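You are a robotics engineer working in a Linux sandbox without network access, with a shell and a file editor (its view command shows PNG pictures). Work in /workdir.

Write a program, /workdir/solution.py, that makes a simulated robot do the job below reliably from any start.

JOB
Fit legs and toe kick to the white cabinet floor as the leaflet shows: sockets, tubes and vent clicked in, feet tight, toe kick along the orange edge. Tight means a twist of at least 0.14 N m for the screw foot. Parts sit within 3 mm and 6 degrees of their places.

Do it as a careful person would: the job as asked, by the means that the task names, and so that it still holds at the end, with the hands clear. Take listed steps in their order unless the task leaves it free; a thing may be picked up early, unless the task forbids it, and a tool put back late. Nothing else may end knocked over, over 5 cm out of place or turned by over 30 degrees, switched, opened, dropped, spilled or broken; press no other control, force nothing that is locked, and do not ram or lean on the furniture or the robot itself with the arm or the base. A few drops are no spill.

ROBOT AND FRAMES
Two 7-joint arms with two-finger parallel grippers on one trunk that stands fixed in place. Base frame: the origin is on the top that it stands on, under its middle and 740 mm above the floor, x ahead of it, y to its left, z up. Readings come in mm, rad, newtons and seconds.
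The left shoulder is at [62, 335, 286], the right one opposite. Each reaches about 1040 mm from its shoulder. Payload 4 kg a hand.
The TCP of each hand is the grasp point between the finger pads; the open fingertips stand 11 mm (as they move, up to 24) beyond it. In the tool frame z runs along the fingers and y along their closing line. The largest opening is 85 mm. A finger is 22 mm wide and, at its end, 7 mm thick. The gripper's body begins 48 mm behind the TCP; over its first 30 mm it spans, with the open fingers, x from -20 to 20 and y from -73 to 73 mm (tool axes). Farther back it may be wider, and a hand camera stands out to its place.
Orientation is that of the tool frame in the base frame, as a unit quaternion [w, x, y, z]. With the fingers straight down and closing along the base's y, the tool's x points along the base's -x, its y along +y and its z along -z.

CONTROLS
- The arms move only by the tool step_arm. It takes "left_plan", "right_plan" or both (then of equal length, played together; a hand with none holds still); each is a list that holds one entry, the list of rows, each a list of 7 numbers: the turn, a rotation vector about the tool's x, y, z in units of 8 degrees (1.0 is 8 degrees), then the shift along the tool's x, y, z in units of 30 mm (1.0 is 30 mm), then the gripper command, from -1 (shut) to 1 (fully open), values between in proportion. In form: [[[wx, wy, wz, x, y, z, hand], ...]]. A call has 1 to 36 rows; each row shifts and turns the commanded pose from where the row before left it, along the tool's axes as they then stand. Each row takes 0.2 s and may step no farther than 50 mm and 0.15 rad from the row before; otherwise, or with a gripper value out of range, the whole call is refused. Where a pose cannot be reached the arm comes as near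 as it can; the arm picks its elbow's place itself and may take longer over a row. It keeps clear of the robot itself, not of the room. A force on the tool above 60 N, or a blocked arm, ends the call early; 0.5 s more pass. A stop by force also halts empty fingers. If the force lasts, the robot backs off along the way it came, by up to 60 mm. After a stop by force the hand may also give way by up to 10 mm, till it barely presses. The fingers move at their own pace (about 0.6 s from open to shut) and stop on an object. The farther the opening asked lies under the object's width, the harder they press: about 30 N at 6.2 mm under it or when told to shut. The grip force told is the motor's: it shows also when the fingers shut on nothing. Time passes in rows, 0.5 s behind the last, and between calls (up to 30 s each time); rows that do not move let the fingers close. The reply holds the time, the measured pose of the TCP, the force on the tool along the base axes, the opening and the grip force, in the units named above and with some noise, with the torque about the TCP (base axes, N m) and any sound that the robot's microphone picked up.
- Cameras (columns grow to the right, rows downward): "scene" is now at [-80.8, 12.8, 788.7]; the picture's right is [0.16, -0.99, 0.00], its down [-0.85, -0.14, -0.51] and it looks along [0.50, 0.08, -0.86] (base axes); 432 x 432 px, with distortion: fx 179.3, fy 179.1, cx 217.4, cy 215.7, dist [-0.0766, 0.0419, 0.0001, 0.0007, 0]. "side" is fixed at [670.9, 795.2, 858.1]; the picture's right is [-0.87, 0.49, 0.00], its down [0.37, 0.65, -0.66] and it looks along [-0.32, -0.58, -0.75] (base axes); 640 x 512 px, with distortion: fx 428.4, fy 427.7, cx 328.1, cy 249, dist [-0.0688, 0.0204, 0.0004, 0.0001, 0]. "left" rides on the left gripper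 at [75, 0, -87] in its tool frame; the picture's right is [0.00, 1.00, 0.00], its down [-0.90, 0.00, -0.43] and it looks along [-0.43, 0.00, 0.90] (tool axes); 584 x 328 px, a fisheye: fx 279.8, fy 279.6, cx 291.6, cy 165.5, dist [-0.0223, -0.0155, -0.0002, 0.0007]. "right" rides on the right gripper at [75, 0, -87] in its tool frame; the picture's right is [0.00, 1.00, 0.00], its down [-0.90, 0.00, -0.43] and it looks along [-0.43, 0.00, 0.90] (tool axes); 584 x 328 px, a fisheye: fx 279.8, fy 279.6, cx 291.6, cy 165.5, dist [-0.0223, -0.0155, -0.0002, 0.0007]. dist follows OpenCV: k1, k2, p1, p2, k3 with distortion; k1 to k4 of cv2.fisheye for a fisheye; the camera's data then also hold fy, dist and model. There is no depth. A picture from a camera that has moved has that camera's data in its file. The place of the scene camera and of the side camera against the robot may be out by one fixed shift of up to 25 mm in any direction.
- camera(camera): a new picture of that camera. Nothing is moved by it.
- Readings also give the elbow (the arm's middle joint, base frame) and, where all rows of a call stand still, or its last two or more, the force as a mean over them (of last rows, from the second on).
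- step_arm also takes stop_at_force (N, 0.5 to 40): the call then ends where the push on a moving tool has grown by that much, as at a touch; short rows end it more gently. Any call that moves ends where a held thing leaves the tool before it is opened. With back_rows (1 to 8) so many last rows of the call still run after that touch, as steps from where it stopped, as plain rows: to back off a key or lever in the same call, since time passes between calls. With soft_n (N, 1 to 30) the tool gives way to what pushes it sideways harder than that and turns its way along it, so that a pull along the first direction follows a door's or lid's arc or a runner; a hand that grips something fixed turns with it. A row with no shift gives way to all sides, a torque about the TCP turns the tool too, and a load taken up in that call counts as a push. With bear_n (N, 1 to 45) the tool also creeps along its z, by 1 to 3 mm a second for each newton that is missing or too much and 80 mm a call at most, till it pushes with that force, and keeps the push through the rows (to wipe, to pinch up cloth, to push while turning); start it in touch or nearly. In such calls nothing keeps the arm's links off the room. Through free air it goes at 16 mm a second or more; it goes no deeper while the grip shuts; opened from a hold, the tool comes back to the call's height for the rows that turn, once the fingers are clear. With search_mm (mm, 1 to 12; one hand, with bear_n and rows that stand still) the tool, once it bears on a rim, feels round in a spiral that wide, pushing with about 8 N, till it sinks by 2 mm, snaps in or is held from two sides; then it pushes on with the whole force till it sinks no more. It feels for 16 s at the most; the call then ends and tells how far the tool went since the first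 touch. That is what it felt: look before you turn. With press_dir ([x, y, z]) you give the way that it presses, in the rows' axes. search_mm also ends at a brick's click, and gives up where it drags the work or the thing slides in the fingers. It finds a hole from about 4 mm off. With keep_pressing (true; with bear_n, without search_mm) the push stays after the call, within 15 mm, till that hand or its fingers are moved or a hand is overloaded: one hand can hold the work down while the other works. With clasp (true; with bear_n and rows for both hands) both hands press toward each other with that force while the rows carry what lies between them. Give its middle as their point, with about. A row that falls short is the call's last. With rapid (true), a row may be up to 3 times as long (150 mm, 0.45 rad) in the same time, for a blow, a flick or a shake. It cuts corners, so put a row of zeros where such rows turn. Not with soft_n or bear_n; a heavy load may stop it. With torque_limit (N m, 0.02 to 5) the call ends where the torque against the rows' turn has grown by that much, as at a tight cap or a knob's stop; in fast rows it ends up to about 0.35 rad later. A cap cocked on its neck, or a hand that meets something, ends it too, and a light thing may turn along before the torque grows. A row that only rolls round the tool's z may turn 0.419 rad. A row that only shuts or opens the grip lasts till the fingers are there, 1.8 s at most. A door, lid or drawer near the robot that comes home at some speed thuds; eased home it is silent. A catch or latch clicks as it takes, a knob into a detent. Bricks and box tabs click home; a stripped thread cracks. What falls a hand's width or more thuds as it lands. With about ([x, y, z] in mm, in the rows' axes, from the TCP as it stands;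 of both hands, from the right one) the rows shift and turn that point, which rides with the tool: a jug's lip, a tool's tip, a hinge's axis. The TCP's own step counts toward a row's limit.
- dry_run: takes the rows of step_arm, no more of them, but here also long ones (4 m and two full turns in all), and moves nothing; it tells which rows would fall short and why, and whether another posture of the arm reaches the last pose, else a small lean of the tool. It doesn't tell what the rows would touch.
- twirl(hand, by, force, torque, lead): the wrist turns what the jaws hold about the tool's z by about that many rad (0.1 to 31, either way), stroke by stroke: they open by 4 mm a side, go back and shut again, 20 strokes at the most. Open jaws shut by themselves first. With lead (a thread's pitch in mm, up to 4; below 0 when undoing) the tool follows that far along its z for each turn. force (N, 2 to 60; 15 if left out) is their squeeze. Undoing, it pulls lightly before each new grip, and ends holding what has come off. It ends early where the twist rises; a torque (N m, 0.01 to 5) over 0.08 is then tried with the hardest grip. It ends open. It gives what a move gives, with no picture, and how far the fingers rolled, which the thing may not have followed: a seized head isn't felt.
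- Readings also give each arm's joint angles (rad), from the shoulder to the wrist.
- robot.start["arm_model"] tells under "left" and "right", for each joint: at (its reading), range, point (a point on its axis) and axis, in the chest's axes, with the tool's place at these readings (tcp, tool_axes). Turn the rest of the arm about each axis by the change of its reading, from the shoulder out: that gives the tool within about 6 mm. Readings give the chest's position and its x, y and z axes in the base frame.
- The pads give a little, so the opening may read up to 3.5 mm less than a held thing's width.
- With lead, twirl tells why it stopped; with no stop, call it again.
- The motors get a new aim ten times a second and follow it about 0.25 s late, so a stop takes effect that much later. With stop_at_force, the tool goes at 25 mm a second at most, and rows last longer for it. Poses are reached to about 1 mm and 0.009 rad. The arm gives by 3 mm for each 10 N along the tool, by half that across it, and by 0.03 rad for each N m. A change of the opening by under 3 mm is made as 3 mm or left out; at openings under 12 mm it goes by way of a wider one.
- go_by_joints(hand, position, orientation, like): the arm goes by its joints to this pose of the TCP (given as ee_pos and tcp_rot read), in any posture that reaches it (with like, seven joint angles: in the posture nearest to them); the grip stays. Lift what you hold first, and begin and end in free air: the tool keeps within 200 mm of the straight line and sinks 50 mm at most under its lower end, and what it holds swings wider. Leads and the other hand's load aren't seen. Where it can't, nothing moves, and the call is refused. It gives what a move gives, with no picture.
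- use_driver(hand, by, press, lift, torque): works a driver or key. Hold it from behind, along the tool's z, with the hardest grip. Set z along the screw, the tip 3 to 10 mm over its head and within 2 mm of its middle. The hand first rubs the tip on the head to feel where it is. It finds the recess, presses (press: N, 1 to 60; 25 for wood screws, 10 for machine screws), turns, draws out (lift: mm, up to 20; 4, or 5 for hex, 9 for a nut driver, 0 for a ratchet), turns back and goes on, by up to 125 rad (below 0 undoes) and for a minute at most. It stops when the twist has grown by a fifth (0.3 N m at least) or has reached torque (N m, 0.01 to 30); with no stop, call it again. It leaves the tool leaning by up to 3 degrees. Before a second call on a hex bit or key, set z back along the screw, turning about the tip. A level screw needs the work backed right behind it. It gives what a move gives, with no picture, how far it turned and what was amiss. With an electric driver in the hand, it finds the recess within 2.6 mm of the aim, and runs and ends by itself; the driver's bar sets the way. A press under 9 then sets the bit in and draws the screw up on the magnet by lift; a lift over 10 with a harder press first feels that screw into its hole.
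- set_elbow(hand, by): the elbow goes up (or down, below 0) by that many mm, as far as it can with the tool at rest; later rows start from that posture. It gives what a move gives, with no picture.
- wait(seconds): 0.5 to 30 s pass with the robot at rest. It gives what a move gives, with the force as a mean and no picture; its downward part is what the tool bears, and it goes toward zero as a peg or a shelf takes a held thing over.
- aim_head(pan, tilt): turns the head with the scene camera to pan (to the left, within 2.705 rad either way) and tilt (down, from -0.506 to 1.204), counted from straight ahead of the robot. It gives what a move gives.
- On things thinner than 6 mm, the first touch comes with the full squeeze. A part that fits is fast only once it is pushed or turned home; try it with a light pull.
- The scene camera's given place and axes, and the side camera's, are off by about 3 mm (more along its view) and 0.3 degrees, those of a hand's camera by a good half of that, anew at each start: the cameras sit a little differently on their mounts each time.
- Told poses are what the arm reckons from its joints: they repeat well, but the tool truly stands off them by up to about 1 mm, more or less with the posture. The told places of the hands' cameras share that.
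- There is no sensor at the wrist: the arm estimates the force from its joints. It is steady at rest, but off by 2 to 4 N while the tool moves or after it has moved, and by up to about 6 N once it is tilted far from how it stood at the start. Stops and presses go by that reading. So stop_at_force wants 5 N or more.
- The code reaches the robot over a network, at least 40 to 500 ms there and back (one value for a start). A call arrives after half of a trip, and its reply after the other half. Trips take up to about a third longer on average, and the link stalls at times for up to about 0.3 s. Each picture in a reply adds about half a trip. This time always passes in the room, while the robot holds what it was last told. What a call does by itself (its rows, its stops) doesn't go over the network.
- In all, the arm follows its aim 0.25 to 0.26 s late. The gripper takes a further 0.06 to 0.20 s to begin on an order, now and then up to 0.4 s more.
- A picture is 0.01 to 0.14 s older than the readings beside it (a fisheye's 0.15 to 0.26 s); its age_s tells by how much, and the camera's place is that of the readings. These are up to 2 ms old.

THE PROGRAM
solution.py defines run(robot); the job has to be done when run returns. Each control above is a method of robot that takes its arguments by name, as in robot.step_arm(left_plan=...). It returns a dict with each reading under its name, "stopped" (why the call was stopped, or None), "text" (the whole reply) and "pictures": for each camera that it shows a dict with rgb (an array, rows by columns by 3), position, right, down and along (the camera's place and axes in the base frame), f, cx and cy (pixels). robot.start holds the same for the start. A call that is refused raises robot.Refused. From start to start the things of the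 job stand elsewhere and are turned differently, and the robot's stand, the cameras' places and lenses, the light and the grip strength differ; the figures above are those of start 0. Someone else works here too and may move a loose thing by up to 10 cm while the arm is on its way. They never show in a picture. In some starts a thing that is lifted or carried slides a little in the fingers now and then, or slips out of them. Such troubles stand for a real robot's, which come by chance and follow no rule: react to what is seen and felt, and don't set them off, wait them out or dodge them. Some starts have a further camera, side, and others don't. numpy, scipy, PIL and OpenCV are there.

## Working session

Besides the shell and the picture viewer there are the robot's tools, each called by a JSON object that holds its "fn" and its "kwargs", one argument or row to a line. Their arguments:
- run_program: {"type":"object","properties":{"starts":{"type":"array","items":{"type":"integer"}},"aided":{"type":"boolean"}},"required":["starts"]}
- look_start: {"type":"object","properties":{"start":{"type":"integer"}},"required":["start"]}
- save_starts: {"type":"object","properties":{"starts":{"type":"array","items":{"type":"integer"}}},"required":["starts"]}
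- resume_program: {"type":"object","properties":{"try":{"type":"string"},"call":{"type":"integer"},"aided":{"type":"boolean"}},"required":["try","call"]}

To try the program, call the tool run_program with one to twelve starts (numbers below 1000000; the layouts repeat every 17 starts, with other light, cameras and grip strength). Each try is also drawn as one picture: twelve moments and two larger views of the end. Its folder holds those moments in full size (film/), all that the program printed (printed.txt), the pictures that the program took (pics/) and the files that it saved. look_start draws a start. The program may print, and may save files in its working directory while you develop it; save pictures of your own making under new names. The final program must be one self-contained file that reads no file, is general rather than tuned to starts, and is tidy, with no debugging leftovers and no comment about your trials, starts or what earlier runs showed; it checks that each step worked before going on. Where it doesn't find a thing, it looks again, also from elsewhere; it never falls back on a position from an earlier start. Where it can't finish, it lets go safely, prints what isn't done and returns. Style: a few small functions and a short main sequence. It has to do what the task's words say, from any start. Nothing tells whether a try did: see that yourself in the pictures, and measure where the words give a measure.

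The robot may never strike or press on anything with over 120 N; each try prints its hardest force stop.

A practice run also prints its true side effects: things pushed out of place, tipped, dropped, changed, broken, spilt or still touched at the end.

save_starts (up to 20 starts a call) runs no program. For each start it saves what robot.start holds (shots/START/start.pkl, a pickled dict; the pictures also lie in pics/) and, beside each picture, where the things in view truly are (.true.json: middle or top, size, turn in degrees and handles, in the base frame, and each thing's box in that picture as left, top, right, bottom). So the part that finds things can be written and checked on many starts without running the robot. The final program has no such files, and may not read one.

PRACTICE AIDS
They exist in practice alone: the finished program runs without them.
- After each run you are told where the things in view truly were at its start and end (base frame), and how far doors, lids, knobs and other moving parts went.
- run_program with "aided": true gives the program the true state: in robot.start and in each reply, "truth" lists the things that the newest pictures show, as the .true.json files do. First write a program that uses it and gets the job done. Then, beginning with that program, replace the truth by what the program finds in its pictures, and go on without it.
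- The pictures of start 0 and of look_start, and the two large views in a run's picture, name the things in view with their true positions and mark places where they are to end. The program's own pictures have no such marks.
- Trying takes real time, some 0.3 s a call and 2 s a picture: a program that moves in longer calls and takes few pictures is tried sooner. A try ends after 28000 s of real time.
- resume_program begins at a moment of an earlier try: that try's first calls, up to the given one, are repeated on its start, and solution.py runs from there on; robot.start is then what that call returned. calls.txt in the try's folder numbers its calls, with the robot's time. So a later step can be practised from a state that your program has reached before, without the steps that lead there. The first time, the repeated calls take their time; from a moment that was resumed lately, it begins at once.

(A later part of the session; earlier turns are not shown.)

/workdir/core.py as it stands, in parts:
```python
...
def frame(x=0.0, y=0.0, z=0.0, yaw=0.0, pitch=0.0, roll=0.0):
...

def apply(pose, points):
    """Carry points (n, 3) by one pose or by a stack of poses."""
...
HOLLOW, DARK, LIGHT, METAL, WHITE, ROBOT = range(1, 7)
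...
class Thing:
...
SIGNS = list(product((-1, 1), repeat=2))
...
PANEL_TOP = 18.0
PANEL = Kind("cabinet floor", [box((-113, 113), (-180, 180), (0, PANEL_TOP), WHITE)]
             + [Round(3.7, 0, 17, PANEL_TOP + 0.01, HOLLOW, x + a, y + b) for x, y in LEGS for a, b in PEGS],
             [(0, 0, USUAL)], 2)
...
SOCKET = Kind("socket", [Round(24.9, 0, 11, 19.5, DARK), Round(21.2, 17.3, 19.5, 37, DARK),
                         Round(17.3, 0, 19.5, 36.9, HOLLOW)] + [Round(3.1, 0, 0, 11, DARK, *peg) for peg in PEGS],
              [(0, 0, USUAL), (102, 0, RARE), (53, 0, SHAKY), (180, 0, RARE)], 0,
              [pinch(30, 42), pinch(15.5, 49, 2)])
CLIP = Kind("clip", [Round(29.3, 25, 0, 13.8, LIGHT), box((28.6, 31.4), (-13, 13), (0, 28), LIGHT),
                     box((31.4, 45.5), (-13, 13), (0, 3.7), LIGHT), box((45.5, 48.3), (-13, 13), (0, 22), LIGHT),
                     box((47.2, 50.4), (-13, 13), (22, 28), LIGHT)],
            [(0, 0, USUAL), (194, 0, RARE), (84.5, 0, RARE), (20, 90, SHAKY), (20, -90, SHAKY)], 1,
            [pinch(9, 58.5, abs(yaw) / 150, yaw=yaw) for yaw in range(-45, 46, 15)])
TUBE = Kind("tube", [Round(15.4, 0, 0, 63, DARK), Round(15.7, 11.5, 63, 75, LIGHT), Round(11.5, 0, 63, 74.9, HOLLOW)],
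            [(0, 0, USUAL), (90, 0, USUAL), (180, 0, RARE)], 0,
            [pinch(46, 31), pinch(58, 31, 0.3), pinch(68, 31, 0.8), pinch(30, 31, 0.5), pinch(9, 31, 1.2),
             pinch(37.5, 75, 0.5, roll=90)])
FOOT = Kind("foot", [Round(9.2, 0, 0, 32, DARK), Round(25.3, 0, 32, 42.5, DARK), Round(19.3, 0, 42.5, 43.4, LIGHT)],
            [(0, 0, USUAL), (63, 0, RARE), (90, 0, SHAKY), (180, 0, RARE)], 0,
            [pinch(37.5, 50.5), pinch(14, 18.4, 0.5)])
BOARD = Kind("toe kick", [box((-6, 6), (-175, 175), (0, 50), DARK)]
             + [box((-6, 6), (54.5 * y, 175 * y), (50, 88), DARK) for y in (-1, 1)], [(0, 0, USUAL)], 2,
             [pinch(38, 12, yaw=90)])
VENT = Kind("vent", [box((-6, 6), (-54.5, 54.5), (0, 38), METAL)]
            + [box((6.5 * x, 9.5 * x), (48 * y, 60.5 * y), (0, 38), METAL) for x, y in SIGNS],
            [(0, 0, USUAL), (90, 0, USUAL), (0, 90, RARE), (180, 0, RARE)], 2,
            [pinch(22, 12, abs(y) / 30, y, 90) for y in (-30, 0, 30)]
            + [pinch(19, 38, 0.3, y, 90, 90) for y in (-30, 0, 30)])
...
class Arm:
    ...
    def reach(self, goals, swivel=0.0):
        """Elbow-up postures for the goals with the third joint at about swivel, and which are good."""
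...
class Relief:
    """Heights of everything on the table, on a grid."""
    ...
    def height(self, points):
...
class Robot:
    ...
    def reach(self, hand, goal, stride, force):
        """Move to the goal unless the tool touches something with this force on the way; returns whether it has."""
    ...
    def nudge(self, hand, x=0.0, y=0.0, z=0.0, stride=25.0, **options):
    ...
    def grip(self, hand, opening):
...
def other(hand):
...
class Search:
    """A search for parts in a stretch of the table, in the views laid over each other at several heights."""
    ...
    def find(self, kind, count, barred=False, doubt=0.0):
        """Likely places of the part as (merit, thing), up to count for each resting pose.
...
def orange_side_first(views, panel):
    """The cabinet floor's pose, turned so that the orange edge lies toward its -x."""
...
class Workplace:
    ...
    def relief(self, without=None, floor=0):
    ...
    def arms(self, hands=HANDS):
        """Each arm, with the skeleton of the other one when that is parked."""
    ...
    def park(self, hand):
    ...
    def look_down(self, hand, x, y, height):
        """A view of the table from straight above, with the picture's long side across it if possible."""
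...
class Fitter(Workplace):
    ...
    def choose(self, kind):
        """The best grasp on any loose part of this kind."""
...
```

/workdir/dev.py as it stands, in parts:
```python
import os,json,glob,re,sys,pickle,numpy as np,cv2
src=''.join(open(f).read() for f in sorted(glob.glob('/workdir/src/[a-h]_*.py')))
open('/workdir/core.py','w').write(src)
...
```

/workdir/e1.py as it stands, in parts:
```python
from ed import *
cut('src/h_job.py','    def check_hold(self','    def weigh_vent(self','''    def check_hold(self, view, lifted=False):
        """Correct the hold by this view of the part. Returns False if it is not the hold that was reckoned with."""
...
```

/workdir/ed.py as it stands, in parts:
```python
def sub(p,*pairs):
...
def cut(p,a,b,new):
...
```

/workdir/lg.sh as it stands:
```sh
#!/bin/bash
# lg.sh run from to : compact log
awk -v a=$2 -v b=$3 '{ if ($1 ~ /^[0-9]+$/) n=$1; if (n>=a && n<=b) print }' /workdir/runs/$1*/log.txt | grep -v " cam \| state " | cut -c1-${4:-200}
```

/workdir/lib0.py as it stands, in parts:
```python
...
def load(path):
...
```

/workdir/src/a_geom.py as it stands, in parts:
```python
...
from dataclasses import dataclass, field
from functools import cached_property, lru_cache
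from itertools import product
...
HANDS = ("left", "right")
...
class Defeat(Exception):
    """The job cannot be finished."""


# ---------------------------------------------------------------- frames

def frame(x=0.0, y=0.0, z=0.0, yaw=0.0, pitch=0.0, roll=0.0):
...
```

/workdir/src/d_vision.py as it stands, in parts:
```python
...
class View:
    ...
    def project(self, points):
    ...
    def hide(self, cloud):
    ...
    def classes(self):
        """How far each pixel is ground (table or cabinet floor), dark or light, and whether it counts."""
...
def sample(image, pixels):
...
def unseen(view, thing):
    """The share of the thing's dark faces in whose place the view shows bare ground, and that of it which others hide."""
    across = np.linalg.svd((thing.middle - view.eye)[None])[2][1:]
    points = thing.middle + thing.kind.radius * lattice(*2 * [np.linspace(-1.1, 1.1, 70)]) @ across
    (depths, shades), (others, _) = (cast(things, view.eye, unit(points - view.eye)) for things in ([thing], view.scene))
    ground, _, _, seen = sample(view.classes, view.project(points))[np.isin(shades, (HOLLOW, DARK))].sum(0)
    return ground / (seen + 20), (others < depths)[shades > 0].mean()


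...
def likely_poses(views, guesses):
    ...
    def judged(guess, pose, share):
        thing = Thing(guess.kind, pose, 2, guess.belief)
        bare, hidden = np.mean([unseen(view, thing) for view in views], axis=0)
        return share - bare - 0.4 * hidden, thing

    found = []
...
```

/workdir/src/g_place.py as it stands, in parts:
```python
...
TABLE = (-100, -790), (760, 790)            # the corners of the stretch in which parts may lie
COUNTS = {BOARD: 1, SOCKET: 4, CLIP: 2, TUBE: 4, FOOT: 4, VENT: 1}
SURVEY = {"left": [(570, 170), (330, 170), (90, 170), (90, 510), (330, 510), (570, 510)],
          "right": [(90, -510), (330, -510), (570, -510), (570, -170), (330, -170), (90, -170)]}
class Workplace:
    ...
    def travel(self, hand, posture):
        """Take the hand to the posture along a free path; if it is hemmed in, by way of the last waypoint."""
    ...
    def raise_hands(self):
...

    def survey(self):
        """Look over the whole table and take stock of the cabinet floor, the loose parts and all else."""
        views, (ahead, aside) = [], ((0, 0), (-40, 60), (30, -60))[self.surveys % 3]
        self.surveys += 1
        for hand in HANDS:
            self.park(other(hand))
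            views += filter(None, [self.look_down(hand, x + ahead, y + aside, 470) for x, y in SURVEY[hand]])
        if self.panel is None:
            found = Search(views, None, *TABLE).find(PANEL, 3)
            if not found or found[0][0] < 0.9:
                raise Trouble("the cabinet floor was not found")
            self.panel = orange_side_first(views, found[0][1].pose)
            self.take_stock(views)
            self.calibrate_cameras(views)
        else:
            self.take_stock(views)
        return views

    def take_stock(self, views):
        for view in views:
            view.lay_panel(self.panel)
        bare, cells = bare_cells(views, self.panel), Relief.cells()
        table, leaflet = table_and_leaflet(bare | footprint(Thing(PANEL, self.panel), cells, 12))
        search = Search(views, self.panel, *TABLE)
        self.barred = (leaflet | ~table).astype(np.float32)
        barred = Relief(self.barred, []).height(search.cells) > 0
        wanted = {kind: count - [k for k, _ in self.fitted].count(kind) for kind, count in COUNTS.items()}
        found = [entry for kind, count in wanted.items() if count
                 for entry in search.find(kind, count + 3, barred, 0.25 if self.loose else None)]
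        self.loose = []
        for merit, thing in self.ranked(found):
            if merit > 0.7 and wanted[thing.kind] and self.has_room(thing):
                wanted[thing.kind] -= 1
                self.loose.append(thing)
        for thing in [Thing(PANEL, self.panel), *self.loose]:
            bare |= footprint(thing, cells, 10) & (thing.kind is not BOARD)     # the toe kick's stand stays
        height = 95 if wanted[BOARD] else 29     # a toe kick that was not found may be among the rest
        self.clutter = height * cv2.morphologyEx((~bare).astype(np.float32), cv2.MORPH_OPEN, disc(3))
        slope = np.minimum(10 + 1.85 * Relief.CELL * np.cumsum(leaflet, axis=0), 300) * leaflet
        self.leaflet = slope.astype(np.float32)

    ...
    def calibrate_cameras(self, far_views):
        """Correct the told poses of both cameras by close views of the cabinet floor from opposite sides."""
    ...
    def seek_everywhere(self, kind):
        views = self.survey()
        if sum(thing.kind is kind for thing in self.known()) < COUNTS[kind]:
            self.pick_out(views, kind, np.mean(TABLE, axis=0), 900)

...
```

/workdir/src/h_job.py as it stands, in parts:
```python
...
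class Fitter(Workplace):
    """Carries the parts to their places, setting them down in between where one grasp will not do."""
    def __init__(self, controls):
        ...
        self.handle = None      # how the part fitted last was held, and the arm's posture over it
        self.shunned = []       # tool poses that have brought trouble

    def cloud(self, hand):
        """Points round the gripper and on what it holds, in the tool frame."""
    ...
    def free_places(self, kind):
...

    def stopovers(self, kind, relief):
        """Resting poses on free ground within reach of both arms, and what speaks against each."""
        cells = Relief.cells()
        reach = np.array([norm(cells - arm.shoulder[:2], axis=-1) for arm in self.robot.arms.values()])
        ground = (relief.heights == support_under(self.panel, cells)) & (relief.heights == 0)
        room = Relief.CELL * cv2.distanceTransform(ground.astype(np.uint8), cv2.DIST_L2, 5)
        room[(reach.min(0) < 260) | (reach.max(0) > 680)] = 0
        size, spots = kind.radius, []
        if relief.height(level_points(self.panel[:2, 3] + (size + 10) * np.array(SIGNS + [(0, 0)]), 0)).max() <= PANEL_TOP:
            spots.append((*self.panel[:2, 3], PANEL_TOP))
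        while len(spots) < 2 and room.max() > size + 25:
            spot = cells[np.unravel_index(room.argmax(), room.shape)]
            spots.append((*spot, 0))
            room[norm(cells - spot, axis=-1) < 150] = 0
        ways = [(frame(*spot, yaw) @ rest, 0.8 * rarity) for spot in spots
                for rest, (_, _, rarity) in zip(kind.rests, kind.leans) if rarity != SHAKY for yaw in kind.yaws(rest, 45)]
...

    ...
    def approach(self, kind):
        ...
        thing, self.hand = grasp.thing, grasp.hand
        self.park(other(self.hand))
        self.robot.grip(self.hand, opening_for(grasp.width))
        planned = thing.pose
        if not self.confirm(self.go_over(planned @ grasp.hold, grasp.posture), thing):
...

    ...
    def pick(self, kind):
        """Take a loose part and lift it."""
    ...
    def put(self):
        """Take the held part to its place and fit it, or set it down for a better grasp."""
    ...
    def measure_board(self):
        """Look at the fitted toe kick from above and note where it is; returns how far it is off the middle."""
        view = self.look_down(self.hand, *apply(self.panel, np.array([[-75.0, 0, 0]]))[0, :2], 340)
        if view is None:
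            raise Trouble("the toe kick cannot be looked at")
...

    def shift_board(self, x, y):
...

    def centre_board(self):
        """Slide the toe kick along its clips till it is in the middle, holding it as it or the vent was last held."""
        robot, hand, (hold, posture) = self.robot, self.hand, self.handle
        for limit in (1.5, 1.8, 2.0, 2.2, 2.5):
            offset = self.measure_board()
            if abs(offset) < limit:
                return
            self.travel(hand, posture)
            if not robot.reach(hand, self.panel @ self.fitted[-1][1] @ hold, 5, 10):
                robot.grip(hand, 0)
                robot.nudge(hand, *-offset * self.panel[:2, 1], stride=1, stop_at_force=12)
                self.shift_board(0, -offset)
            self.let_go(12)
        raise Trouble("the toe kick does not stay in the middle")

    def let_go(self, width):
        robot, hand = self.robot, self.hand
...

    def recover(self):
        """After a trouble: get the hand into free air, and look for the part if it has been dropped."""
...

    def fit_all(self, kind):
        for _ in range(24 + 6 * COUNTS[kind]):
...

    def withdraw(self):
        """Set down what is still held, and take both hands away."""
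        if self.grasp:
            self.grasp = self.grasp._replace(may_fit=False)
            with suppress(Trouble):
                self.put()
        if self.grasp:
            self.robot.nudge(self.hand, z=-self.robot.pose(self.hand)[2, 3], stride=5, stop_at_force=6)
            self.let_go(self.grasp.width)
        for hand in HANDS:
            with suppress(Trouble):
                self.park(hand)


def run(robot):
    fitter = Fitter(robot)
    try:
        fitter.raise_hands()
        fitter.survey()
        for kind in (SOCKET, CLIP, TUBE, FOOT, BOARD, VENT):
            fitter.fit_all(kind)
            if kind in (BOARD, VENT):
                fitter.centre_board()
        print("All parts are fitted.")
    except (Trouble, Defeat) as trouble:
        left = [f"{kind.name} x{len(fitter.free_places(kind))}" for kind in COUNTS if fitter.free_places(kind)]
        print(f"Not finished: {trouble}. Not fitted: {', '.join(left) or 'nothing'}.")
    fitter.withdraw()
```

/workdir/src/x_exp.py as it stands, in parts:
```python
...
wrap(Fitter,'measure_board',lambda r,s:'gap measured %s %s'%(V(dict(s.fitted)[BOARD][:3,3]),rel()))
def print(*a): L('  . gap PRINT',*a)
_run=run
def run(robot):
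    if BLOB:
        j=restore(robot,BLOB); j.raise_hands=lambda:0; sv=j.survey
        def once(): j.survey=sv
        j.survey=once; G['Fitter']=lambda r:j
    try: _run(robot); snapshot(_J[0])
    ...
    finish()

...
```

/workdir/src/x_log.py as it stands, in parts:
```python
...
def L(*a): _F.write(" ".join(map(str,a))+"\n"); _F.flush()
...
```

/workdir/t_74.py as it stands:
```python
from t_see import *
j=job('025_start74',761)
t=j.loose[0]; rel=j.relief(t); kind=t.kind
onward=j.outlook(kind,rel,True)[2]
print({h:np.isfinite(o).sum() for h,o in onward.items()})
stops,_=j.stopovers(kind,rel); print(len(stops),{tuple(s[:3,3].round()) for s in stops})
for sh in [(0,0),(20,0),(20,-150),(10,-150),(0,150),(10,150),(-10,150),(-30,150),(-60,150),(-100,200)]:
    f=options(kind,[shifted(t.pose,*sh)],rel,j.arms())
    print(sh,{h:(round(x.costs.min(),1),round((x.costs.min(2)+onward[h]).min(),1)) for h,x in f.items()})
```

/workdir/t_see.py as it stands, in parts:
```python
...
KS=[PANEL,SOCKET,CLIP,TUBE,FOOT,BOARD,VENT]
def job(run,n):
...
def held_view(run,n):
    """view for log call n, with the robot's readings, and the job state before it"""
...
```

```bash
cd /workdir; cat ed.py; cat > /tmp/e.py <<'E'
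import sys; sys.path.insert(0,'/workdir')
from ed import *
sub('src/d_vision.py',
('''    """The share of the thing's dark faces in whose place the view shows bare ground, and that of it which others hide."""
''','''    """The shares of the thing in whose place there is bare ground (of its dark faces), a colour, and a known thing."""
'''),
('''    ground, _, _, seen = sample(view.classes, view.project(points))[np.isin(shades, (HOLLOW, DARK))].sum(0)
    return ground / (seen + 20), (others < depths)[shades > 0].mean()
''','''    classes = sample(view.classes, view.project(points))
    murky, whole = classes[np.isin(shades, (HOLLOW, DARK))].sum(0), classes[shades > 0].sum(0)
    return murky[0] / (murky[3] + 20), (whole[3] - whole[:3].sum()) / (whole[3] + 20), (others < depths)[shades > 0].mean()
'''),
('''        bare, hidden = np.mean([unseen(view, thing) for view in views], axis=0)
        return share - bare - 0.4 * hidden, thing
''','''        bare, coloured, hidden = np.mean([unseen(view, thing) for view in views], axis=0)
        return share - bare - 0.6 * coloured - 0.4 * hidden, thing
'''))
cut('src/h_job.py','    def stopovers(self','        ways = [(frame(*spot','''    def stopovers(self, kind, relief):
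        """Resting poses on free ground, if possible within reach of both arms, and what speaks against each."""
        cells, spots = Relief.cells(), []
        near, far = np.sort([norm(cells - arm.shoulder[:2], axis=-1) for arm in self.robot.arms.values()], axis=0)
        room = Relief.CELL * cv2.distanceTransform((relief.heights == 0).astype(np.uint8), cv2.DIST_L2, 5) - kind.radius
        merits = np.where((room > 20) & (near > 260), room - 2 * (far - 680).clip(0), -np.inf)
        if relief.height(self.panel[:2, 3] + (kind.radius + 10) * np.array(SIGNS + [(0, 0)])).max() < PANEL_TOP + 1:
            spots.append((*self.panel[:2, 3], PANEL_TOP))
        while len(spots) < 3 and np.isfinite(merits.max()):
            spot = cells[np.unravel_index(merits.argmax(), merits.shape)]
            spots.append((*spot, 0))
            merits[norm(cells - spot, axis=-1) < 150] = -np.inf
''')
sub('src/h_job.py',
('''        view = self.look_down(self.hand, *apply(self.panel, np.array([[-75.0, 0, 0]]))[0, :2], 340)
''','''        self.park(other(self.hand))
        view = self.look_down(self.hand, *apply(self.panel, np.array([[-75.0, 0, 0]]))[0, :2], 340)
'''))
E
python3 /tmp/e.py; sed -n '/def stopovers/,/def outlook/p' src/h_job.py; cat dev.py | head -30; cat t_sv.py | head -30
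```

```text
def sub(p,*pairs):
    s=open(p).read()
    for a,b in pairs:
        assert a in s,(p,a)
        s=s.replace(a,b)
    open(p,'w').write(s)
def cut(p,a,b,new):
    s=open(p).read(); i=s.index(a); k=s.index(b,i) if b else len(s)
    open(p,'w').write(s[:i]+new+s[k:])
    def stopovers(self, kind, relief):
        """Resting poses on free ground, if possible within reach of both arms, and what speaks against each."""
        cells, spots = Relief.cells(), []
        near, far = np.sort([norm(cells - arm.shoulder[:2], axis=-1) for arm in self.robot.arms.values()], axis=0)
        room = Relief.CELL * cv2.distanceTransform((relief.heights == 0).astype(np.uint8), cv2.DIST_L2, 5) - kind.radius
        merits = np.where((room > 20) & (near > 260), room - 2 * (far - 680).clip(0), -np.inf)
        if relief.height(self.panel[:2, 3] + (kind.radius + 10) * np.array(SIGNS + [(0, 0)])).max() < PANEL_TOP + 1:
            spots.append((*self.panel[:2, 3], PANEL_TOP))
        while len(spots) < 3 and np.isfinite(merits.max()):
            spot = cells[np.unravel_index(merits.argmax(), merits.shape)]
            spots.append((*spot, 0))
            merits[norm(cells - spot, axis=-1) < 150] = -np.inf
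        ways = [(frame(*spot, yaw) @ rest, 0.8 * rarity) for spot in spots
                for rest, (_, _, rarity) in zip(kind.rests, kind.leans) if rarity != SHAKY for yaw in kind.yaws(rest, 45)]
        return [pose for pose, _ in ways], np.array([cost for _, cost in ways])

    def outlook(self, kind, relief, with_stopovers):
import os,json,glob,re,sys,pickle,numpy as np,cv2
src=''.join(open(f).read() for f in sorted(glob.glob('/workdir/src/[a-h]_*.py')))
open('/workdir/core.py','w').write(src)
from core import *
np.set_printoptions(precision=2,suppress=True,linewidth=170)
CAM=np.eye(4); CAM[:3,:3]=np.array([[0,1,0],[-0.9034,0,-0.4288],[-0.4288,0,0.9034]]).T; CAM[:3,3]=75,0,-87
def loadview(f,width=85):
    c=json.load(open(f[:-4]+'.json')); c['rgb']=cv2.imread(f)[...,::-1].copy()
    v=View(c,'left' if 'left' in f else 'right',[]); v.tool=v.pose@inv(CAM); v.name=f
    v.hidden=[apply(v.tool,c) for c in finger_clouds(width)]+[s.skin(20) for s in MAST]+[Round(50,0,0,345,ROBOT,60,y).skin(30) for y in (-330,330)]
    return v
def overlay(v,items,half=None,scale=4,gamma=0.7,mask=True,centre=None,dots=True):
    im=(255*(v.picture['rgb'][...,::-1]/255.)**gamma).astype(np.uint8)
    k,p=items[0]; uv=v.project(apply(p,k.points)); c=(uv.min(0)+uv.max(0))/2 if centre is None else np.array(centre)
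    if half is None: half=int(np.ptp(uv,axis=0).max()/2+12); scale=200/half
    M=np.array([[scale,0,scale*(half-c[0])],[0,scale,scale*(half-c[1])]],float); n=int(2*half*scale)
    o=cv2.warpAffine(im,M,(n,n),flags=cv2.INTER_CUBIC)
    if mask:
        m=cv2.warpAffine(v.free,M,(n,n)); cs,_=cv2.findContours((m>0.5).astype(np.uint8),cv2.RETR_LIST,cv2.CHAIN_APPROX_NONE); cv2.drawContours(o,cs,-1,(255,128,0),1)
    for k,p in items if dots else []:
        pts=outline(v,k,p)[0]
        for u in v.project(apply(p,pts))@M[:,:2].T+M[:,2]: cv2.circle(o,(int(round(u[0]*16)),int(round(u[1]*16))),20,(0,0,255),-1,cv2.LINE_AA,4)
    return o
def label(o,t): cv2.putText(o,t,(3,14),cv2.FONT_HERSHEY_SIMPLEX,0.45,(0,255,255),1); return o
from sheet import grid
KN={'cabinet floor':PANEL,'leg socket':SOCKET,'toe kick clip':CLIP,'leg tube':TUBE,'screw foot':FOOT,'toe kick board':BOARD}
def truething(t):
    k=KN.get(t['name'],VENT); x,y,z=t['centre']; yaw=t['yaw']; z0=t['foot_top_z'][0]; h=t['foot_top_z'][1]-z0
    if k is TUBE: r=k.rests[1 if h<40 else 0]
    elif k is VENT: r=k.rests[1 if h<30 else 0]
from t_see import *
def survey_views(run,lo,hi):
    cams=pickle.load(open(glob.glob(f'runs/{run}*/cams.pk')[0],'rb'))
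    ns=sorted(int(f.split('_')[-1][:-3]) for f in glob.glob(f'runs/{run}*/state_*.pk'))
    j=job(run,max([k for k in ns if k<lo] or [ns[0]]))
    fs=sorted(glob.glob(f'runs/{run}*/pics/*_left.json')+glob.glob(f'runs/{run}*/pics/*_right.json'))
    fs=sorted([f for f in fs if '/000_' not in f and 'true' not in f],key=lambda f:int(f.split('/')[-1].split('_')[0]))
    out=[]
    for n in sorted(cams):
        if lo<=n<=hi:
            j.robot.reading={**j.robot.reading,**cams[n]}; f=fs[sorted(cams).index(n)-len(cams)]
            c=json.load(open(f)); c['rgb']=cv2.imread(f[:-4]+'png')[...,::-1].copy(); h='left' if 'left' in f else 'right'
            v=View(c,h,robot_clouds(j.robot),j.panel); v.name=f; v.n=n; v.tool=j.robot.pose(h)
            if lo>ns[0]: v.pose=v.pose@j.corrections[h]
            out.append(v)
    return out,j
if __name__=='__main__':
    ims=[]
    for r in ('022_start23','022_start27'):
        vs,j=survey_views(r,0,42); print(len(vs))
        a=ortho(vs[:12],300,700,-450,150,44,1.0); s=Search(vs[:12],j.panel,(300,-450),(700,150))
        b=cv2.resize((255*s.layer(48)[::-1,::-1]).clip(0,255).astype(np.uint8),a.shape[1::-1])
        ims.append(np.hstack([a,b]))
    cv2.imwrite('v/a.png',np.vstack(ims))
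```

```bash
cd /workdir; python3 t_74.py | head -4; cat > t_col.py <<'E'
from t_sv import *
import re
KK={k.name:k for k in KS}
for run in ('025_start35','025_start36','025_start37','025_start61','025_start74'):
    cams=sorted(pickle.load(open(f'runs/{run}/cams.pk','rb'))); n=0; cnt=0
    for l in open(f'runs/{run}/log.txt'):
        w=l.split()
        if w[0].isdigit(): n=int(w[0])
        m=re.search(r'INSPECT (\S+?)\(.* (socket|clip|tube|foot|toe kick|vent)\(([-\d.,]+)\) yaw(\S+) up(\S+)',l)
        if m and float(m[1])>0.25 and n<1320:
            k=KK[m[2]]; c=np.array(eval(m[3])); up=float(m[5])
            pose=frame(*c,float(m[4]),np.degrees(np.arccos(np.clip(up,-1,1))))@frame(*-k.middle)
            if k is VENT and 0.05<abs(up)<0.9: pose=frame(*c,float(m[4]),0,np.degrees(np.arccos(up)))@frame(*-k.middle)
            out=[]
            for c_ in [x for x in cams if x<=n][-3:]:
                v,j=held_view(run,c_); out.append(unseen(v,Thing(k,pose)))
            print(run[-2:],n,m[1],m[2],m[3],up,np.mean(out,0))
E
python3 t_col.py
```

```text
{'left': np.int64(744), 'right': np.int64(740)}
72 {(np.float64(328.0), np.float64(48.0), np.float64(28.0)), (np.float64(333.0), np.float64(285.0), np.float64(10.0)), (np.float64(301.0), np.float64(298.0), np.float64(60.0)), (np.float64(289.0), np.float64(-253.0), np.float64(10.0)), (np.float64(320.0), np.float64(317.0), np.float64(60.0)), (np.float64(315.0), np.float64(42.0), np.float64(28.0)), (np.float64(307.0), np.float64(311.0), np.float64(60.0)), (np.float64(342.0), np.float64(42.0), np.float64(78.0)), (np.float64(315.0), np.float64(-227.0), np.float64(10.0)), (np.float64(315.0), np.float64(15.0), np.float64(28.0)), (np.float64(342.0), np.float64(15.0), np.float64(78.0)), (np.float64(328.0), np.float64(10.0), np.float64(28.0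)), (np.float64(307.0), np.float64(285.0), np.float64(10.0)), (np.float64(333.0), np.float64(311.0), np.float64(10.0)), (np.float64(321.0), np.float64(-240.0), np.float64(10.0)), (np.float64(302.0), np.float64(-240.0), np.float64(0.0)), (np.float64(289.0), np.float64(-227.0), np.float64(10.0)), (np.float64(283.0), np.float64(-240.0), np.float64(10.0)), (np.float64(320.0), np.float64(279.0), np.float64(60.0)), (np.float64(302.0), np.float64(-221.0), np.float64(10.0)), (np.float64(302.0), np.float64(-259.0), np.float64(60.0)), (np.float64(339.0), np.float64(298.0), np.float64(60.0)), (np.float64(347.0), np.float64(29.0), np.float64(78.0)), (np.float64(320.0), np.float64(298.0), np.float64(0.0)), (np.float64(301.0), np.float64(298.0), np.float64(10.0)), (np.float64(320.0), np.float64(317.0), np.float64(10.0)), (np.float64(307.0), np.float64(311.0), np.float64(10.0)), (np.float64(342.0), np.float64(42.0), np.float64(28.0)), (np.float64(328.0), np.float64(29.0), np.float64(56.0)), (np.float64(315.0), np.float64(-253.0), np.float64(60.0)), (np.float64(309.0), np.float64(29.0), np.float64(78.0)), (np.float64(328.0), np.float64(48.0), np.float64(78.0)), (np.float64(342.0), np.float64(15.0), np.float64(28.0)), (np.float64(333.0), np.float64(285.0), np.float64(60.0)), (np.float64(289.0), np.float64(-253.0), np.float64(60.0)), (np.float64(320.0), np.float64(279.0), np.float64(10.0)), (np.float64(315.0), np.float64(42.0), np.float64(78.0)), (np.float64(302.0), np.float64(-259.0), np.float64(10.0)), (np.float64(339.0), np.float64(298.0), np.float64(10.0)), (np.float64(347.0), np.float64(29.0), np.float64(28.0)), (np.float64(315.0), np.float64(-227.0), np.float64(60.0)), (np.float64(315.0), np.float64(15.0), np.float64(78.0)), (np.float64(302.0), np.float64(-240.0), np.float64(38.0)),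 (np.float64(328.0), np.float64(10.0), np.float64(78.0)), (np.float64(307.0), np.float64(285.0), np.float64(60.0)), (np.float64(333.0), np.float64(311.0), np.float64(60.0)), (np.float64(321.0), np.float64(-240.0), np.float64(60.0)), (np.float64(315.0), np.float64(-253.0), np.float64(10.0)), (np.float64(289.0), np.float64(-227.0), np.float64(60.0)), (np.float64(283.0), np.float64(-240.0), np.float64(60.0)), (np.float64(302.0), np.float64(-221.0), np.float64(60.0)), (np.float64(328.0), np.float64(29.0), np.float64(18.0)), (np.float64(320.0), np.float64(298.0), np.float64(38.0)), (np.float64(309.0), np.float64(29.0), np.float64(28.0))}
(0, 0) {'left': (np.float64(inf), np.float64(inf)), 'right': (np.float64(inf), np.float64(inf))}
(20, 0) {'left': (np.float64(inf), np.float64(inf)), 'right': (np.float64(inf), np.float64(inf))}
35 262 0.79 tube 252.8,168.8,55.5 1.0 [0.   0.03 0.  ]
35 492 0.68 toe kick 159.8,176.5,66.1 1.0 [0.02 0.03 0.  ]
35 586 0.64 vent 589.6,-91.2,60.5 0.0 [0. 0. 0.]
35 639 0.70 vent 532.1,0.1,11.0 -0.0 [0.   0.12 0.  ]
35 727 0.73 vent 550.8,-124.2,19.0 -1.0 [0. 0. 0.]
36 125 0.58 socket 283.6,-138.3,34.1 1.0 [0.   0.02 0.  ]
36 170 0.58 socket 400.7,-134.9,35.1 1.0 [0.   0.01 0.  ]
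36 292 0.77 tube 294.0,-425.4,15.7 0.0 [0.01 0.02 0.  ]
36 320 0.42 tube 160.3,-260.1,14.6 -0.01 [0.25 0.01 0.  ]
36 344 0.37 tube 576.9,-142.5,15.7 0.0 [0.   0.05 0.  ]
36 508 0.83 tube 160.0,-268.3,15.7 0.0 [0.01 0.02 0.  ]
37 176 0.80 clip 303.0,145.4,14.0 1.0 [0.   0.09 0.  ]
37 448 0.66 toe kick 240.3,-185.4,66.3 1.0 [0.03 0.   0.  ]
37 509 0.73 vent 240.4,-188.2,91.8 1.0 [0. 0. 0.]
37 542 0.70 vent 241.3,-190.5,91.4 1.0 [0. 0. 0.]
37 568 0.32 vent 252.6,-191.6,97.0 0.99 [0. 0. 0.]
37 703 0.39 vent 520.0,-430.4,14.9 0.19 [0.   0.37 0.  ]
37 740 0.37 vent 517.6,-472.7,3.4 0.2 [0.   0.34 0.  ]
37 823 0.35 vent 520.3,-487.6,16.9 -0.17 [0.   0.34 0.  ]
37 898 0.35 vent 517.4,-508.7,0.7 -0.16 [0.   0.26 0.  ]
37 965 0.40 vent 520.0,-465.7,15.8 -0.2 [0.   0.31 0.  ]
37 1000 0.38 vent 517.7,-520.2,3.2 0.2 [0.   0.36 0.  ]
37 1073 0.36 vent 517.7,-457.2,3.1 -0.2 [0.   0.35 0.  ]
37 1149 0.32 vent 440.5,-497.5,18.9 -0.25 [0.   0.59 0.  ]
37 1174 0.36 vent 452.4,-494.3,14.0 0.97 [0.   0.55 0.  ]
37 1214 0.32 vent 399.9,-536.9,11.2 0.12 [0.   0.53 0.  ]
61 105 0.55 socket 288.3,468.3,17.2 1.0 [0.02 0.   0.  ]
61 131 0.59 socket 379.2,25.1,34.3 1.0 [0.01 0.   0.  ]
61 226 0.83 clip 402.8,464.0,14.0 1.0 [0.   0.03 0.  ]
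61 349 0.68 tube 167.0,-264.5,18.3 -0.03 [0.32 0.   0.  ]
61 412 0.36 tube 267.3,19.4,59.6 0.98 [0.17 0.01 0.  ]
61 474 0.46 tube 481.1,195.9,8.7 -0.14 [0.01 0.   0.  ]
61 735 0.29 vent 372.6,309.1,9.4 -0.07 [0. 0. 0.]
61 746 0.41 vent 312.4,141.2,27.5 0.0 [0. 0. 0.]
74 100 0.57 socket 264.5,146.6,34.9 1.0 [0. 0. 0.]
74 177 0.54 socket 256.0,401.8,18.5 -1.0 [0.03 0.   0.  ]
74 225 0.43 socket 349.1,228.1,24.6 -0.22 [0.14 0.   0.  ]
74 276 0.67 socket 409.1,-49.1,36.5 1.0 [0.01 0.21 0.  ]
74 514 0.49 tube 57.0,-405.9,15.7 0.0 [0.01 0.23 0.  ]
74 705 0.69 toe kick 228.7,37.6,66.2 1.0 [ 0.03 -0.    0.  ]
74 737 0.70 toe kick 229.1,41.5,65.8 1.0 [ 0.02 -0.    0.  ]
74 1180 0.33 vent 517.3,-231.7,2.3 -0.14 [0.   0.04 0.  ]
74 1249 0.37 vent 516.6,-308.5,-0.4 0.18 [0.   0.05 0.  ]
74 1311 0.36 vent 516.8,-306.2,-0.1 -0.15 [0.   0.03 0.  ]
```

```bash
cd /workdir; cat > /tmp/e.py <<'E'
import sys; sys.path.insert(0,'/workdir')
from ed import *
sub('src/d_vision.py',
('''    """The shares of the thing in whose place there is bare ground (of its dark faces), a colour, and a known thing."""
''','''    """The share of the thing's dark faces in whose place the view shows bare ground, and that of it which others hide."""
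'''),
('''    classes = sample(view.classes, view.project(points))
    murky, whole = classes[np.isin(shades, (HOLLOW, DARK))].sum(0), classes[shades > 0].sum(0)
    return murky[0] / (murky[3] + 20), (whole[3] - whole[:3].sum()) / (whole[3] + 20), (others < depths)[shades > 0].mean()
''','''    ground, _, _, seen = sample(view.classes, view.project(points))[np.isin(shades, (HOLLOW, DARK))].sum(0)
    return ground / (seen + 20), (others < depths)[shades > 0].mean()
'''),
('''        bare, coloured, hidden = np.mean([unseen(view, thing) for view in views], axis=0)
        return share - bare - 0.6 * coloured - 0.4 * hidden, thing
''','''        bare, hidden = np.mean([unseen(view, thing) for view in views], axis=0)
        return share - bare - 0.4 * hidden, thing
'''))
E
python3 /tmp/e.py; cat > t_74.py <<'E'
from t_see import *
import time
j=job('025_start74',761); t0=time.time()
g=j.choose(VENT); print(g.cost,g.hand,g.drag,time.time()-t0)
E
python3 t_74.py; ./lg.sh 025_start61 691 810 200 | grep -v " step \| go_b "
```

```text
8.346674682778453 left [ 0. 40.] 9.198512077331543
  . fit_resting 0.41 d(0.0,0.4,-0.0) cabinet floor(311.2,145.7,9.0) yaw1.9 up1.00 T(-0.8,0.7,0.0) y-88.0 t0 
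  . fit_resting 0.41 d(0.0,0.4,-0.0) cabinet floor(311.2,145.7,9.0) yaw1.9 up1.00 T(-0.8,0.7,0.0) y-88.0 t0 
  . measure_board gap measured (-98.2,0.6,21.7)  clip(-69.4,-124.7,32.0) y0 t0  clip(-68.6,126.5,32.0) y-1 t0 board(-98.0,1.4,66.0) y0 t0 [7s]
  . choose 9.4 right vent(482.6,175.3,9.5) yaw8.4 up0.00 fit=False w38 toolz(0.00,-0.00,-1.00) hold(-19,30,19) 
  . fit_resting 0.90 d(-0.9,-0.5,-0.0) vent(481.6,174.8,9.5) yaw8.3 up0.00 
  . fit_held 0.51 d(0.2,0.3,0.2)(-0.0,0.1,-0.0) vent(481.5,174.7,79.0) yaw73.9 up0.00 
  . fit_held 0.54 d(0.1,0.3,0.6)(0.0,-0.1,-0.0) vent(481.5,174.6,78.7) yaw27.3 up0.00 
  . chamfer_evidence 0.6 
  . destination vent(311.2,145.7,27.5) yaw90.0 up0.00 final=False q(1.1,0.7,-0.0,1.5,0.0,0.9,2.0) 
  . chamfer_evidence 0.4 
  . gap after toe kick(213.0,143.1,65.7) yaw1.9 up1.00 T(-1.0,0.1,-0.3) y-88.0 t0
  . choose 6.7 right vent(311.2,145.7,27.5) yaw90.0 up0.00 fit=False w38 toolz(-0.71,0.00,-0.71) hold(-15,-45,19) 
  . fit_resting 0.42 d(-0.8,4.3,0.0) vent(310.3,150.0,27.5) yaw90.1 up0.00 
  . find vent 0.68(377,332,0) 0.62(323,143,0) 0.61(372,308,0) 0.54(374,-11,0) 0.52(179,294,10) 0.48(369,-13,10) 0.47(178,301,0) 
  . find vent 0.16(353,307,0) 
  . ranked gap INSPECT 0.29(372,309,9,u-0.07) 0.13(347,309,78,u0.00) vent(372.6,309.1,9.4) yaw90.6 up-0.07 
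  . find vent 0.60(312,154,0) 0.34(332,177,10) 0.25(332,177,-10) 0.24(333,112,0) 
  . ranked gap INSPECT 0.41(312,141,27,u0.00) 0.37(312,154,27,u0.00) vent(312.4,141.2,27.5) yaw-90.1 up0.00 
  . choose 6.9 right vent(312.4,141.2,27.5) yaw-90.1 up0.00 fit=False w38 toolz(-0.50,0.00,-0.87) hold(-16,39,19) 
  . fit_resting 0.44 d(-1.4,0.6,0.0) vent(311.0,141.8,27.5) yaw-90.1 up0.00 
  . fit_held 0.53 d(1.0,1.4,0.3)(-0.0,-0.2,0.0) vent(310.2,142.5,97.4) yaw17.0 up-0.00 
  . fit_held 0.52 d(0.9,1.4,0.5)(-0.0,-0.1,-0.0) vent(310.2,142.5,97.3) yaw25.1 up-0.00 
  . chamfer_evidence 0.4 
  . destination vent(248.0,-154.0,60.5) yaw135.0 up0.00 final=False q(-0.1,0.7,0.0,2.1,-0.6,1.4,-0.3) 
  . chamfer_evidence -0.4 
  . destination vent(248.0,-154.0,60.5) yaw135.0 up0.00 final=False q(-0.1,0.7,0.0,2.1,-0.6,1.4,-0.3) 
  . chamfer_evidence 0.4 
  . gap after toe kick(213.0,143.1,65.7) yaw1.9 up1.00 T(-1.0,0.1,-0.3) y-88.0 t0
  . choose 5.1 right vent(248.0,-154.0,60.5) yaw135.0 up0.00 fit=False w38 toolz(-0.18,0.18,-0.97) hold(-3,-43,19) 
  . fit_resting 0.70 d(-0.1,0.1,-0.0) vent(247.9,-153.9,60.5) yaw134.8 up0.00 
  . fit_held 0.69 d(0.0,0.0,0.2)(0.0,-0.1,0.0) vent(248.4,-154.3,129.7) yaw134.7 up-0.00 
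  . fit_held 0.70 d(-0.2,0.1,0.4)(0.0,0.0,0.0) vent(248.3,-154.2,129.6) yaw134.7 up-0.00 
  . chamfer_evidence 0.3 
  . destination vent(248.0,-154.0,60.5) yaw-90.0 up0.00 final=False q(0.9,0.2,-0.0,2.1,0.2,1.0,0.5) 
  . chamfer_evidence -0.2 
  . gap after toe kick(213.0,143.1,65.7) yaw1.9 up1.00 T(-1.0,0.1,-0.3) y-88.0 t0
  . choose 1.8 right vent(248.0,-154.0,60.5) yaw-90.0 up0.00 fit=True w12 toolz(-0.87,0.00,-0.50) hold(0,-7,35) 
  . fit_resting 0.73 d(-0.1,0.3,0.0) vent(247.9,-153.4,60.5) yaw-89.0 up0.00 
  . fit_held 0.58 d(-0.3,0.0,-0.0)(0.0,0.0,-0.0) vent(247.2,-153.2,130.4) yaw-89.0 up0.00 
  . fit_held 0.58 d(-0.5,0.0,0.2)(0.0,0.4,-0.0) vent(247.0,-153.2,130.3) yaw-89.0 up0.01 
  . chamfer_evidence 0.2 
  . destination vent(213.0,143.1,90.7) yaw1.9 up1.00 final=True q(1.3,0.3,0.2,2.1,-0.9,0.4,1.4) 
  . chamfer_evidence 1.2 
  . fit_resting 0.70 d(-0.4,-0.2,-0.0) cabinet floor(310.8,145.4,9.0) yaw1.9 up1.00 T(-1.2,0.4,0.0) y-88.0 t0 
  . fit_resting 0.70 d(-0.4,-0.3,-0.0) cabinet floor(310.8,145.4,9.0) yaw1.9 up1.00 T(-1.2,0.4,0.0) y-88.0 t0 
  . gap INJECT y error 0.8
```

```bash
cd /workdir; cat > /tmp/e.py <<'E'
import sys; sys.path.insert(0,'/workdir')
from ed import *
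cut('src/g_place.py','    def survey(self):','    def take_stock','''    def look_over(self):
        """Views of the whole table, from other places than the last time."""
        views, (ahead, aside) = [], ((0, 0), (-40, 60), (30, -60))[self.surveys % 3]
        self.surveys += 1
        for hand in HANDS:
            self.park(other(hand))
            views += filter(None, [self.look_down(hand, x + ahead, y + aside, 470) for x, y in SURVEY[hand]])
        return views

    def get_bearings(self):
        """Find the cabinet floor and all else on the table; returns whether that has worked."""
        self.raise_hands()
        views = self.look_over()
        found = Search(views, None, *TABLE).find(PANEL, 3)
        if not found or found[0][0] < 0.9:
            return False
        self.panel = orange_side_first(views, found[0][1].pose)
        self.take_stock(views)
        self.calibrate_cameras(views)
        return True

''')
sub('src/g_place.py',
('''    def take_stock(self, views):
''','''    def take_stock(self, views):
        """Note the loose parts that the views show, the leaflet and whatever else stands on the table."""
'''),
('''        views = self.survey()
''','''        views = self.look_over()
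        self.take_stock(views)
'''))
cut('src/h_job.py','    def fit_all(self','    def withdraw','''    def advance(self, kind):
        """Take the next step with a part of this kind; returns whether all of the kind are fitted."""
        if self.grasp:
            self.put()
        elif self.free_places(kind):
            self.pick(kind)
        return not self.free_places(kind)

    def persist(self, step, tries, failure):
        """Repeat the step till it tells that it is done, recovering from the troubles that it meets."""
        for _ in range(tries):
            try:
                if step():
                    return
            except MISHAPS as trouble:
                print(f"Trying again: {trouble}.")
                self.shunned.append(self.aim)
                with suppress(*MISHAPS):
                    self.recover()
        raise Defeat(failure)

''')
cut('src/h_job.py','    def withdraw',None,'''    def withdraw(self):
        """Set down what is still held, and take both hands away."""
        if self.grasp:
            self.grasp = self.grasp._replace(may_fit=False)
            with suppress(*MISHAPS):
                self.put()
        if self.grasp:
            with suppress(Trouble):
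                self.robot.nudge(self.hand, z=-self.robot.pose(self.hand)[2, 3], stride=5, stop_at_force=6)
                self.let_go(self.grasp.width)
        for hand in HANDS:
            with suppress(Trouble):
                self.park(hand)


def run(robot):
    fitter = Fitter(robot)
    try:
        fitter.persist(fitter.get_bearings, 3, "the cabinet floor was not found")
        for kind in (SOCKET, CLIP, TUBE, FOOT, BOARD, VENT):
            fitter.persist(partial(fitter.advance, kind), 24 + 6 * COUNTS[kind], f"a {kind.name} could not be fitted")
            if kind in (BOARD, VENT):
                fitter.persist(fitter.centre_board, 8, "the toe kick does not stay in the middle")
        print("All parts are fitted.")
    except Defeat as defeat:
        left = [f"{kind.name} x{len(fitter.free_places(kind))}" for kind in COUNTS if fitter.free_places(kind)]
        print(f"Not finished: {defeat}. Not fitted: {', '.join(left) or 'nothing'}.")
    finally:
        fitter.withdraw()
''')
cut('src/h_job.py','    def centre_board','    def let_go','''    def centre_board(self):
        """Return whether the toe kick is in the middle; if not, slide it there, holding it as it or the vent was last held."""
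        robot, hand, (hold, posture) = self.robot, self.hand, self.handle
        offset = self.measure_board()
        if abs(offset) < min(1.5 + 0.25 * self.slides, 2.5):
            return True
        self.slides += 1
        self.travel(hand, posture)
        if not robot.reach(hand, self.panel @ self.fitted[-1][1] @ hold, 5, 10):
            robot.grip(hand, 0)
            robot.nudge(hand, *-offset * self.panel[:2, 1], stride=1, stop_at_force=12)
            self.shift_board(0, -offset)
        self.let_go(12)
        return False

''')
sub('src/h_job.py',('''        self.shunned = []       # tool poses that have brought trouble
''','''        self.shunned = []       # tool poses that have brought trouble
        self.slides = 0         # how often the toe kick has been slid toward the middle
'''))
sub('src/a_geom.py',('import cached_property, lru_cache','import cached_property, lru_cache, partial'),
('''    """The job cannot be finished."""
''','''    """The job cannot be finished."""


MISHAPS = Trouble, ValueError, cv2.error    # the last two come of a view that shows too little
'''))
sub('src/x_plain.py',("j.raise_hands=lambda:0; sv=j.survey\n        def once(): j.survey=sv\n        j.survey=once; G","j.get_bearings=lambda:True; G"),
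("def print(*a): L('  . gap PRINT',*a)","def print(*a):\n    L('  . gap PRINT',*a)\n    if sys.exc_info()[0] and not issubclass(sys.exc_info()[0],(Trouble,Defeat)): L('Error',traceback.format_exc()[-900:])"))
E
python3 /tmp/e.py; cp src/x_plain.py src/x_exp.py; ./mk.sh; cat src/[a-h]_*.py > /tmp/s.py; python3 -m pyflakes /tmp/s.py 2>&1 | head; awk 'length>125' /tmp/s.py | wc -l; wc /tmp/s.py
```

```text
python3.13: No module named pyflakes
5
 1853 11673 96686 /tmp/s.py
```

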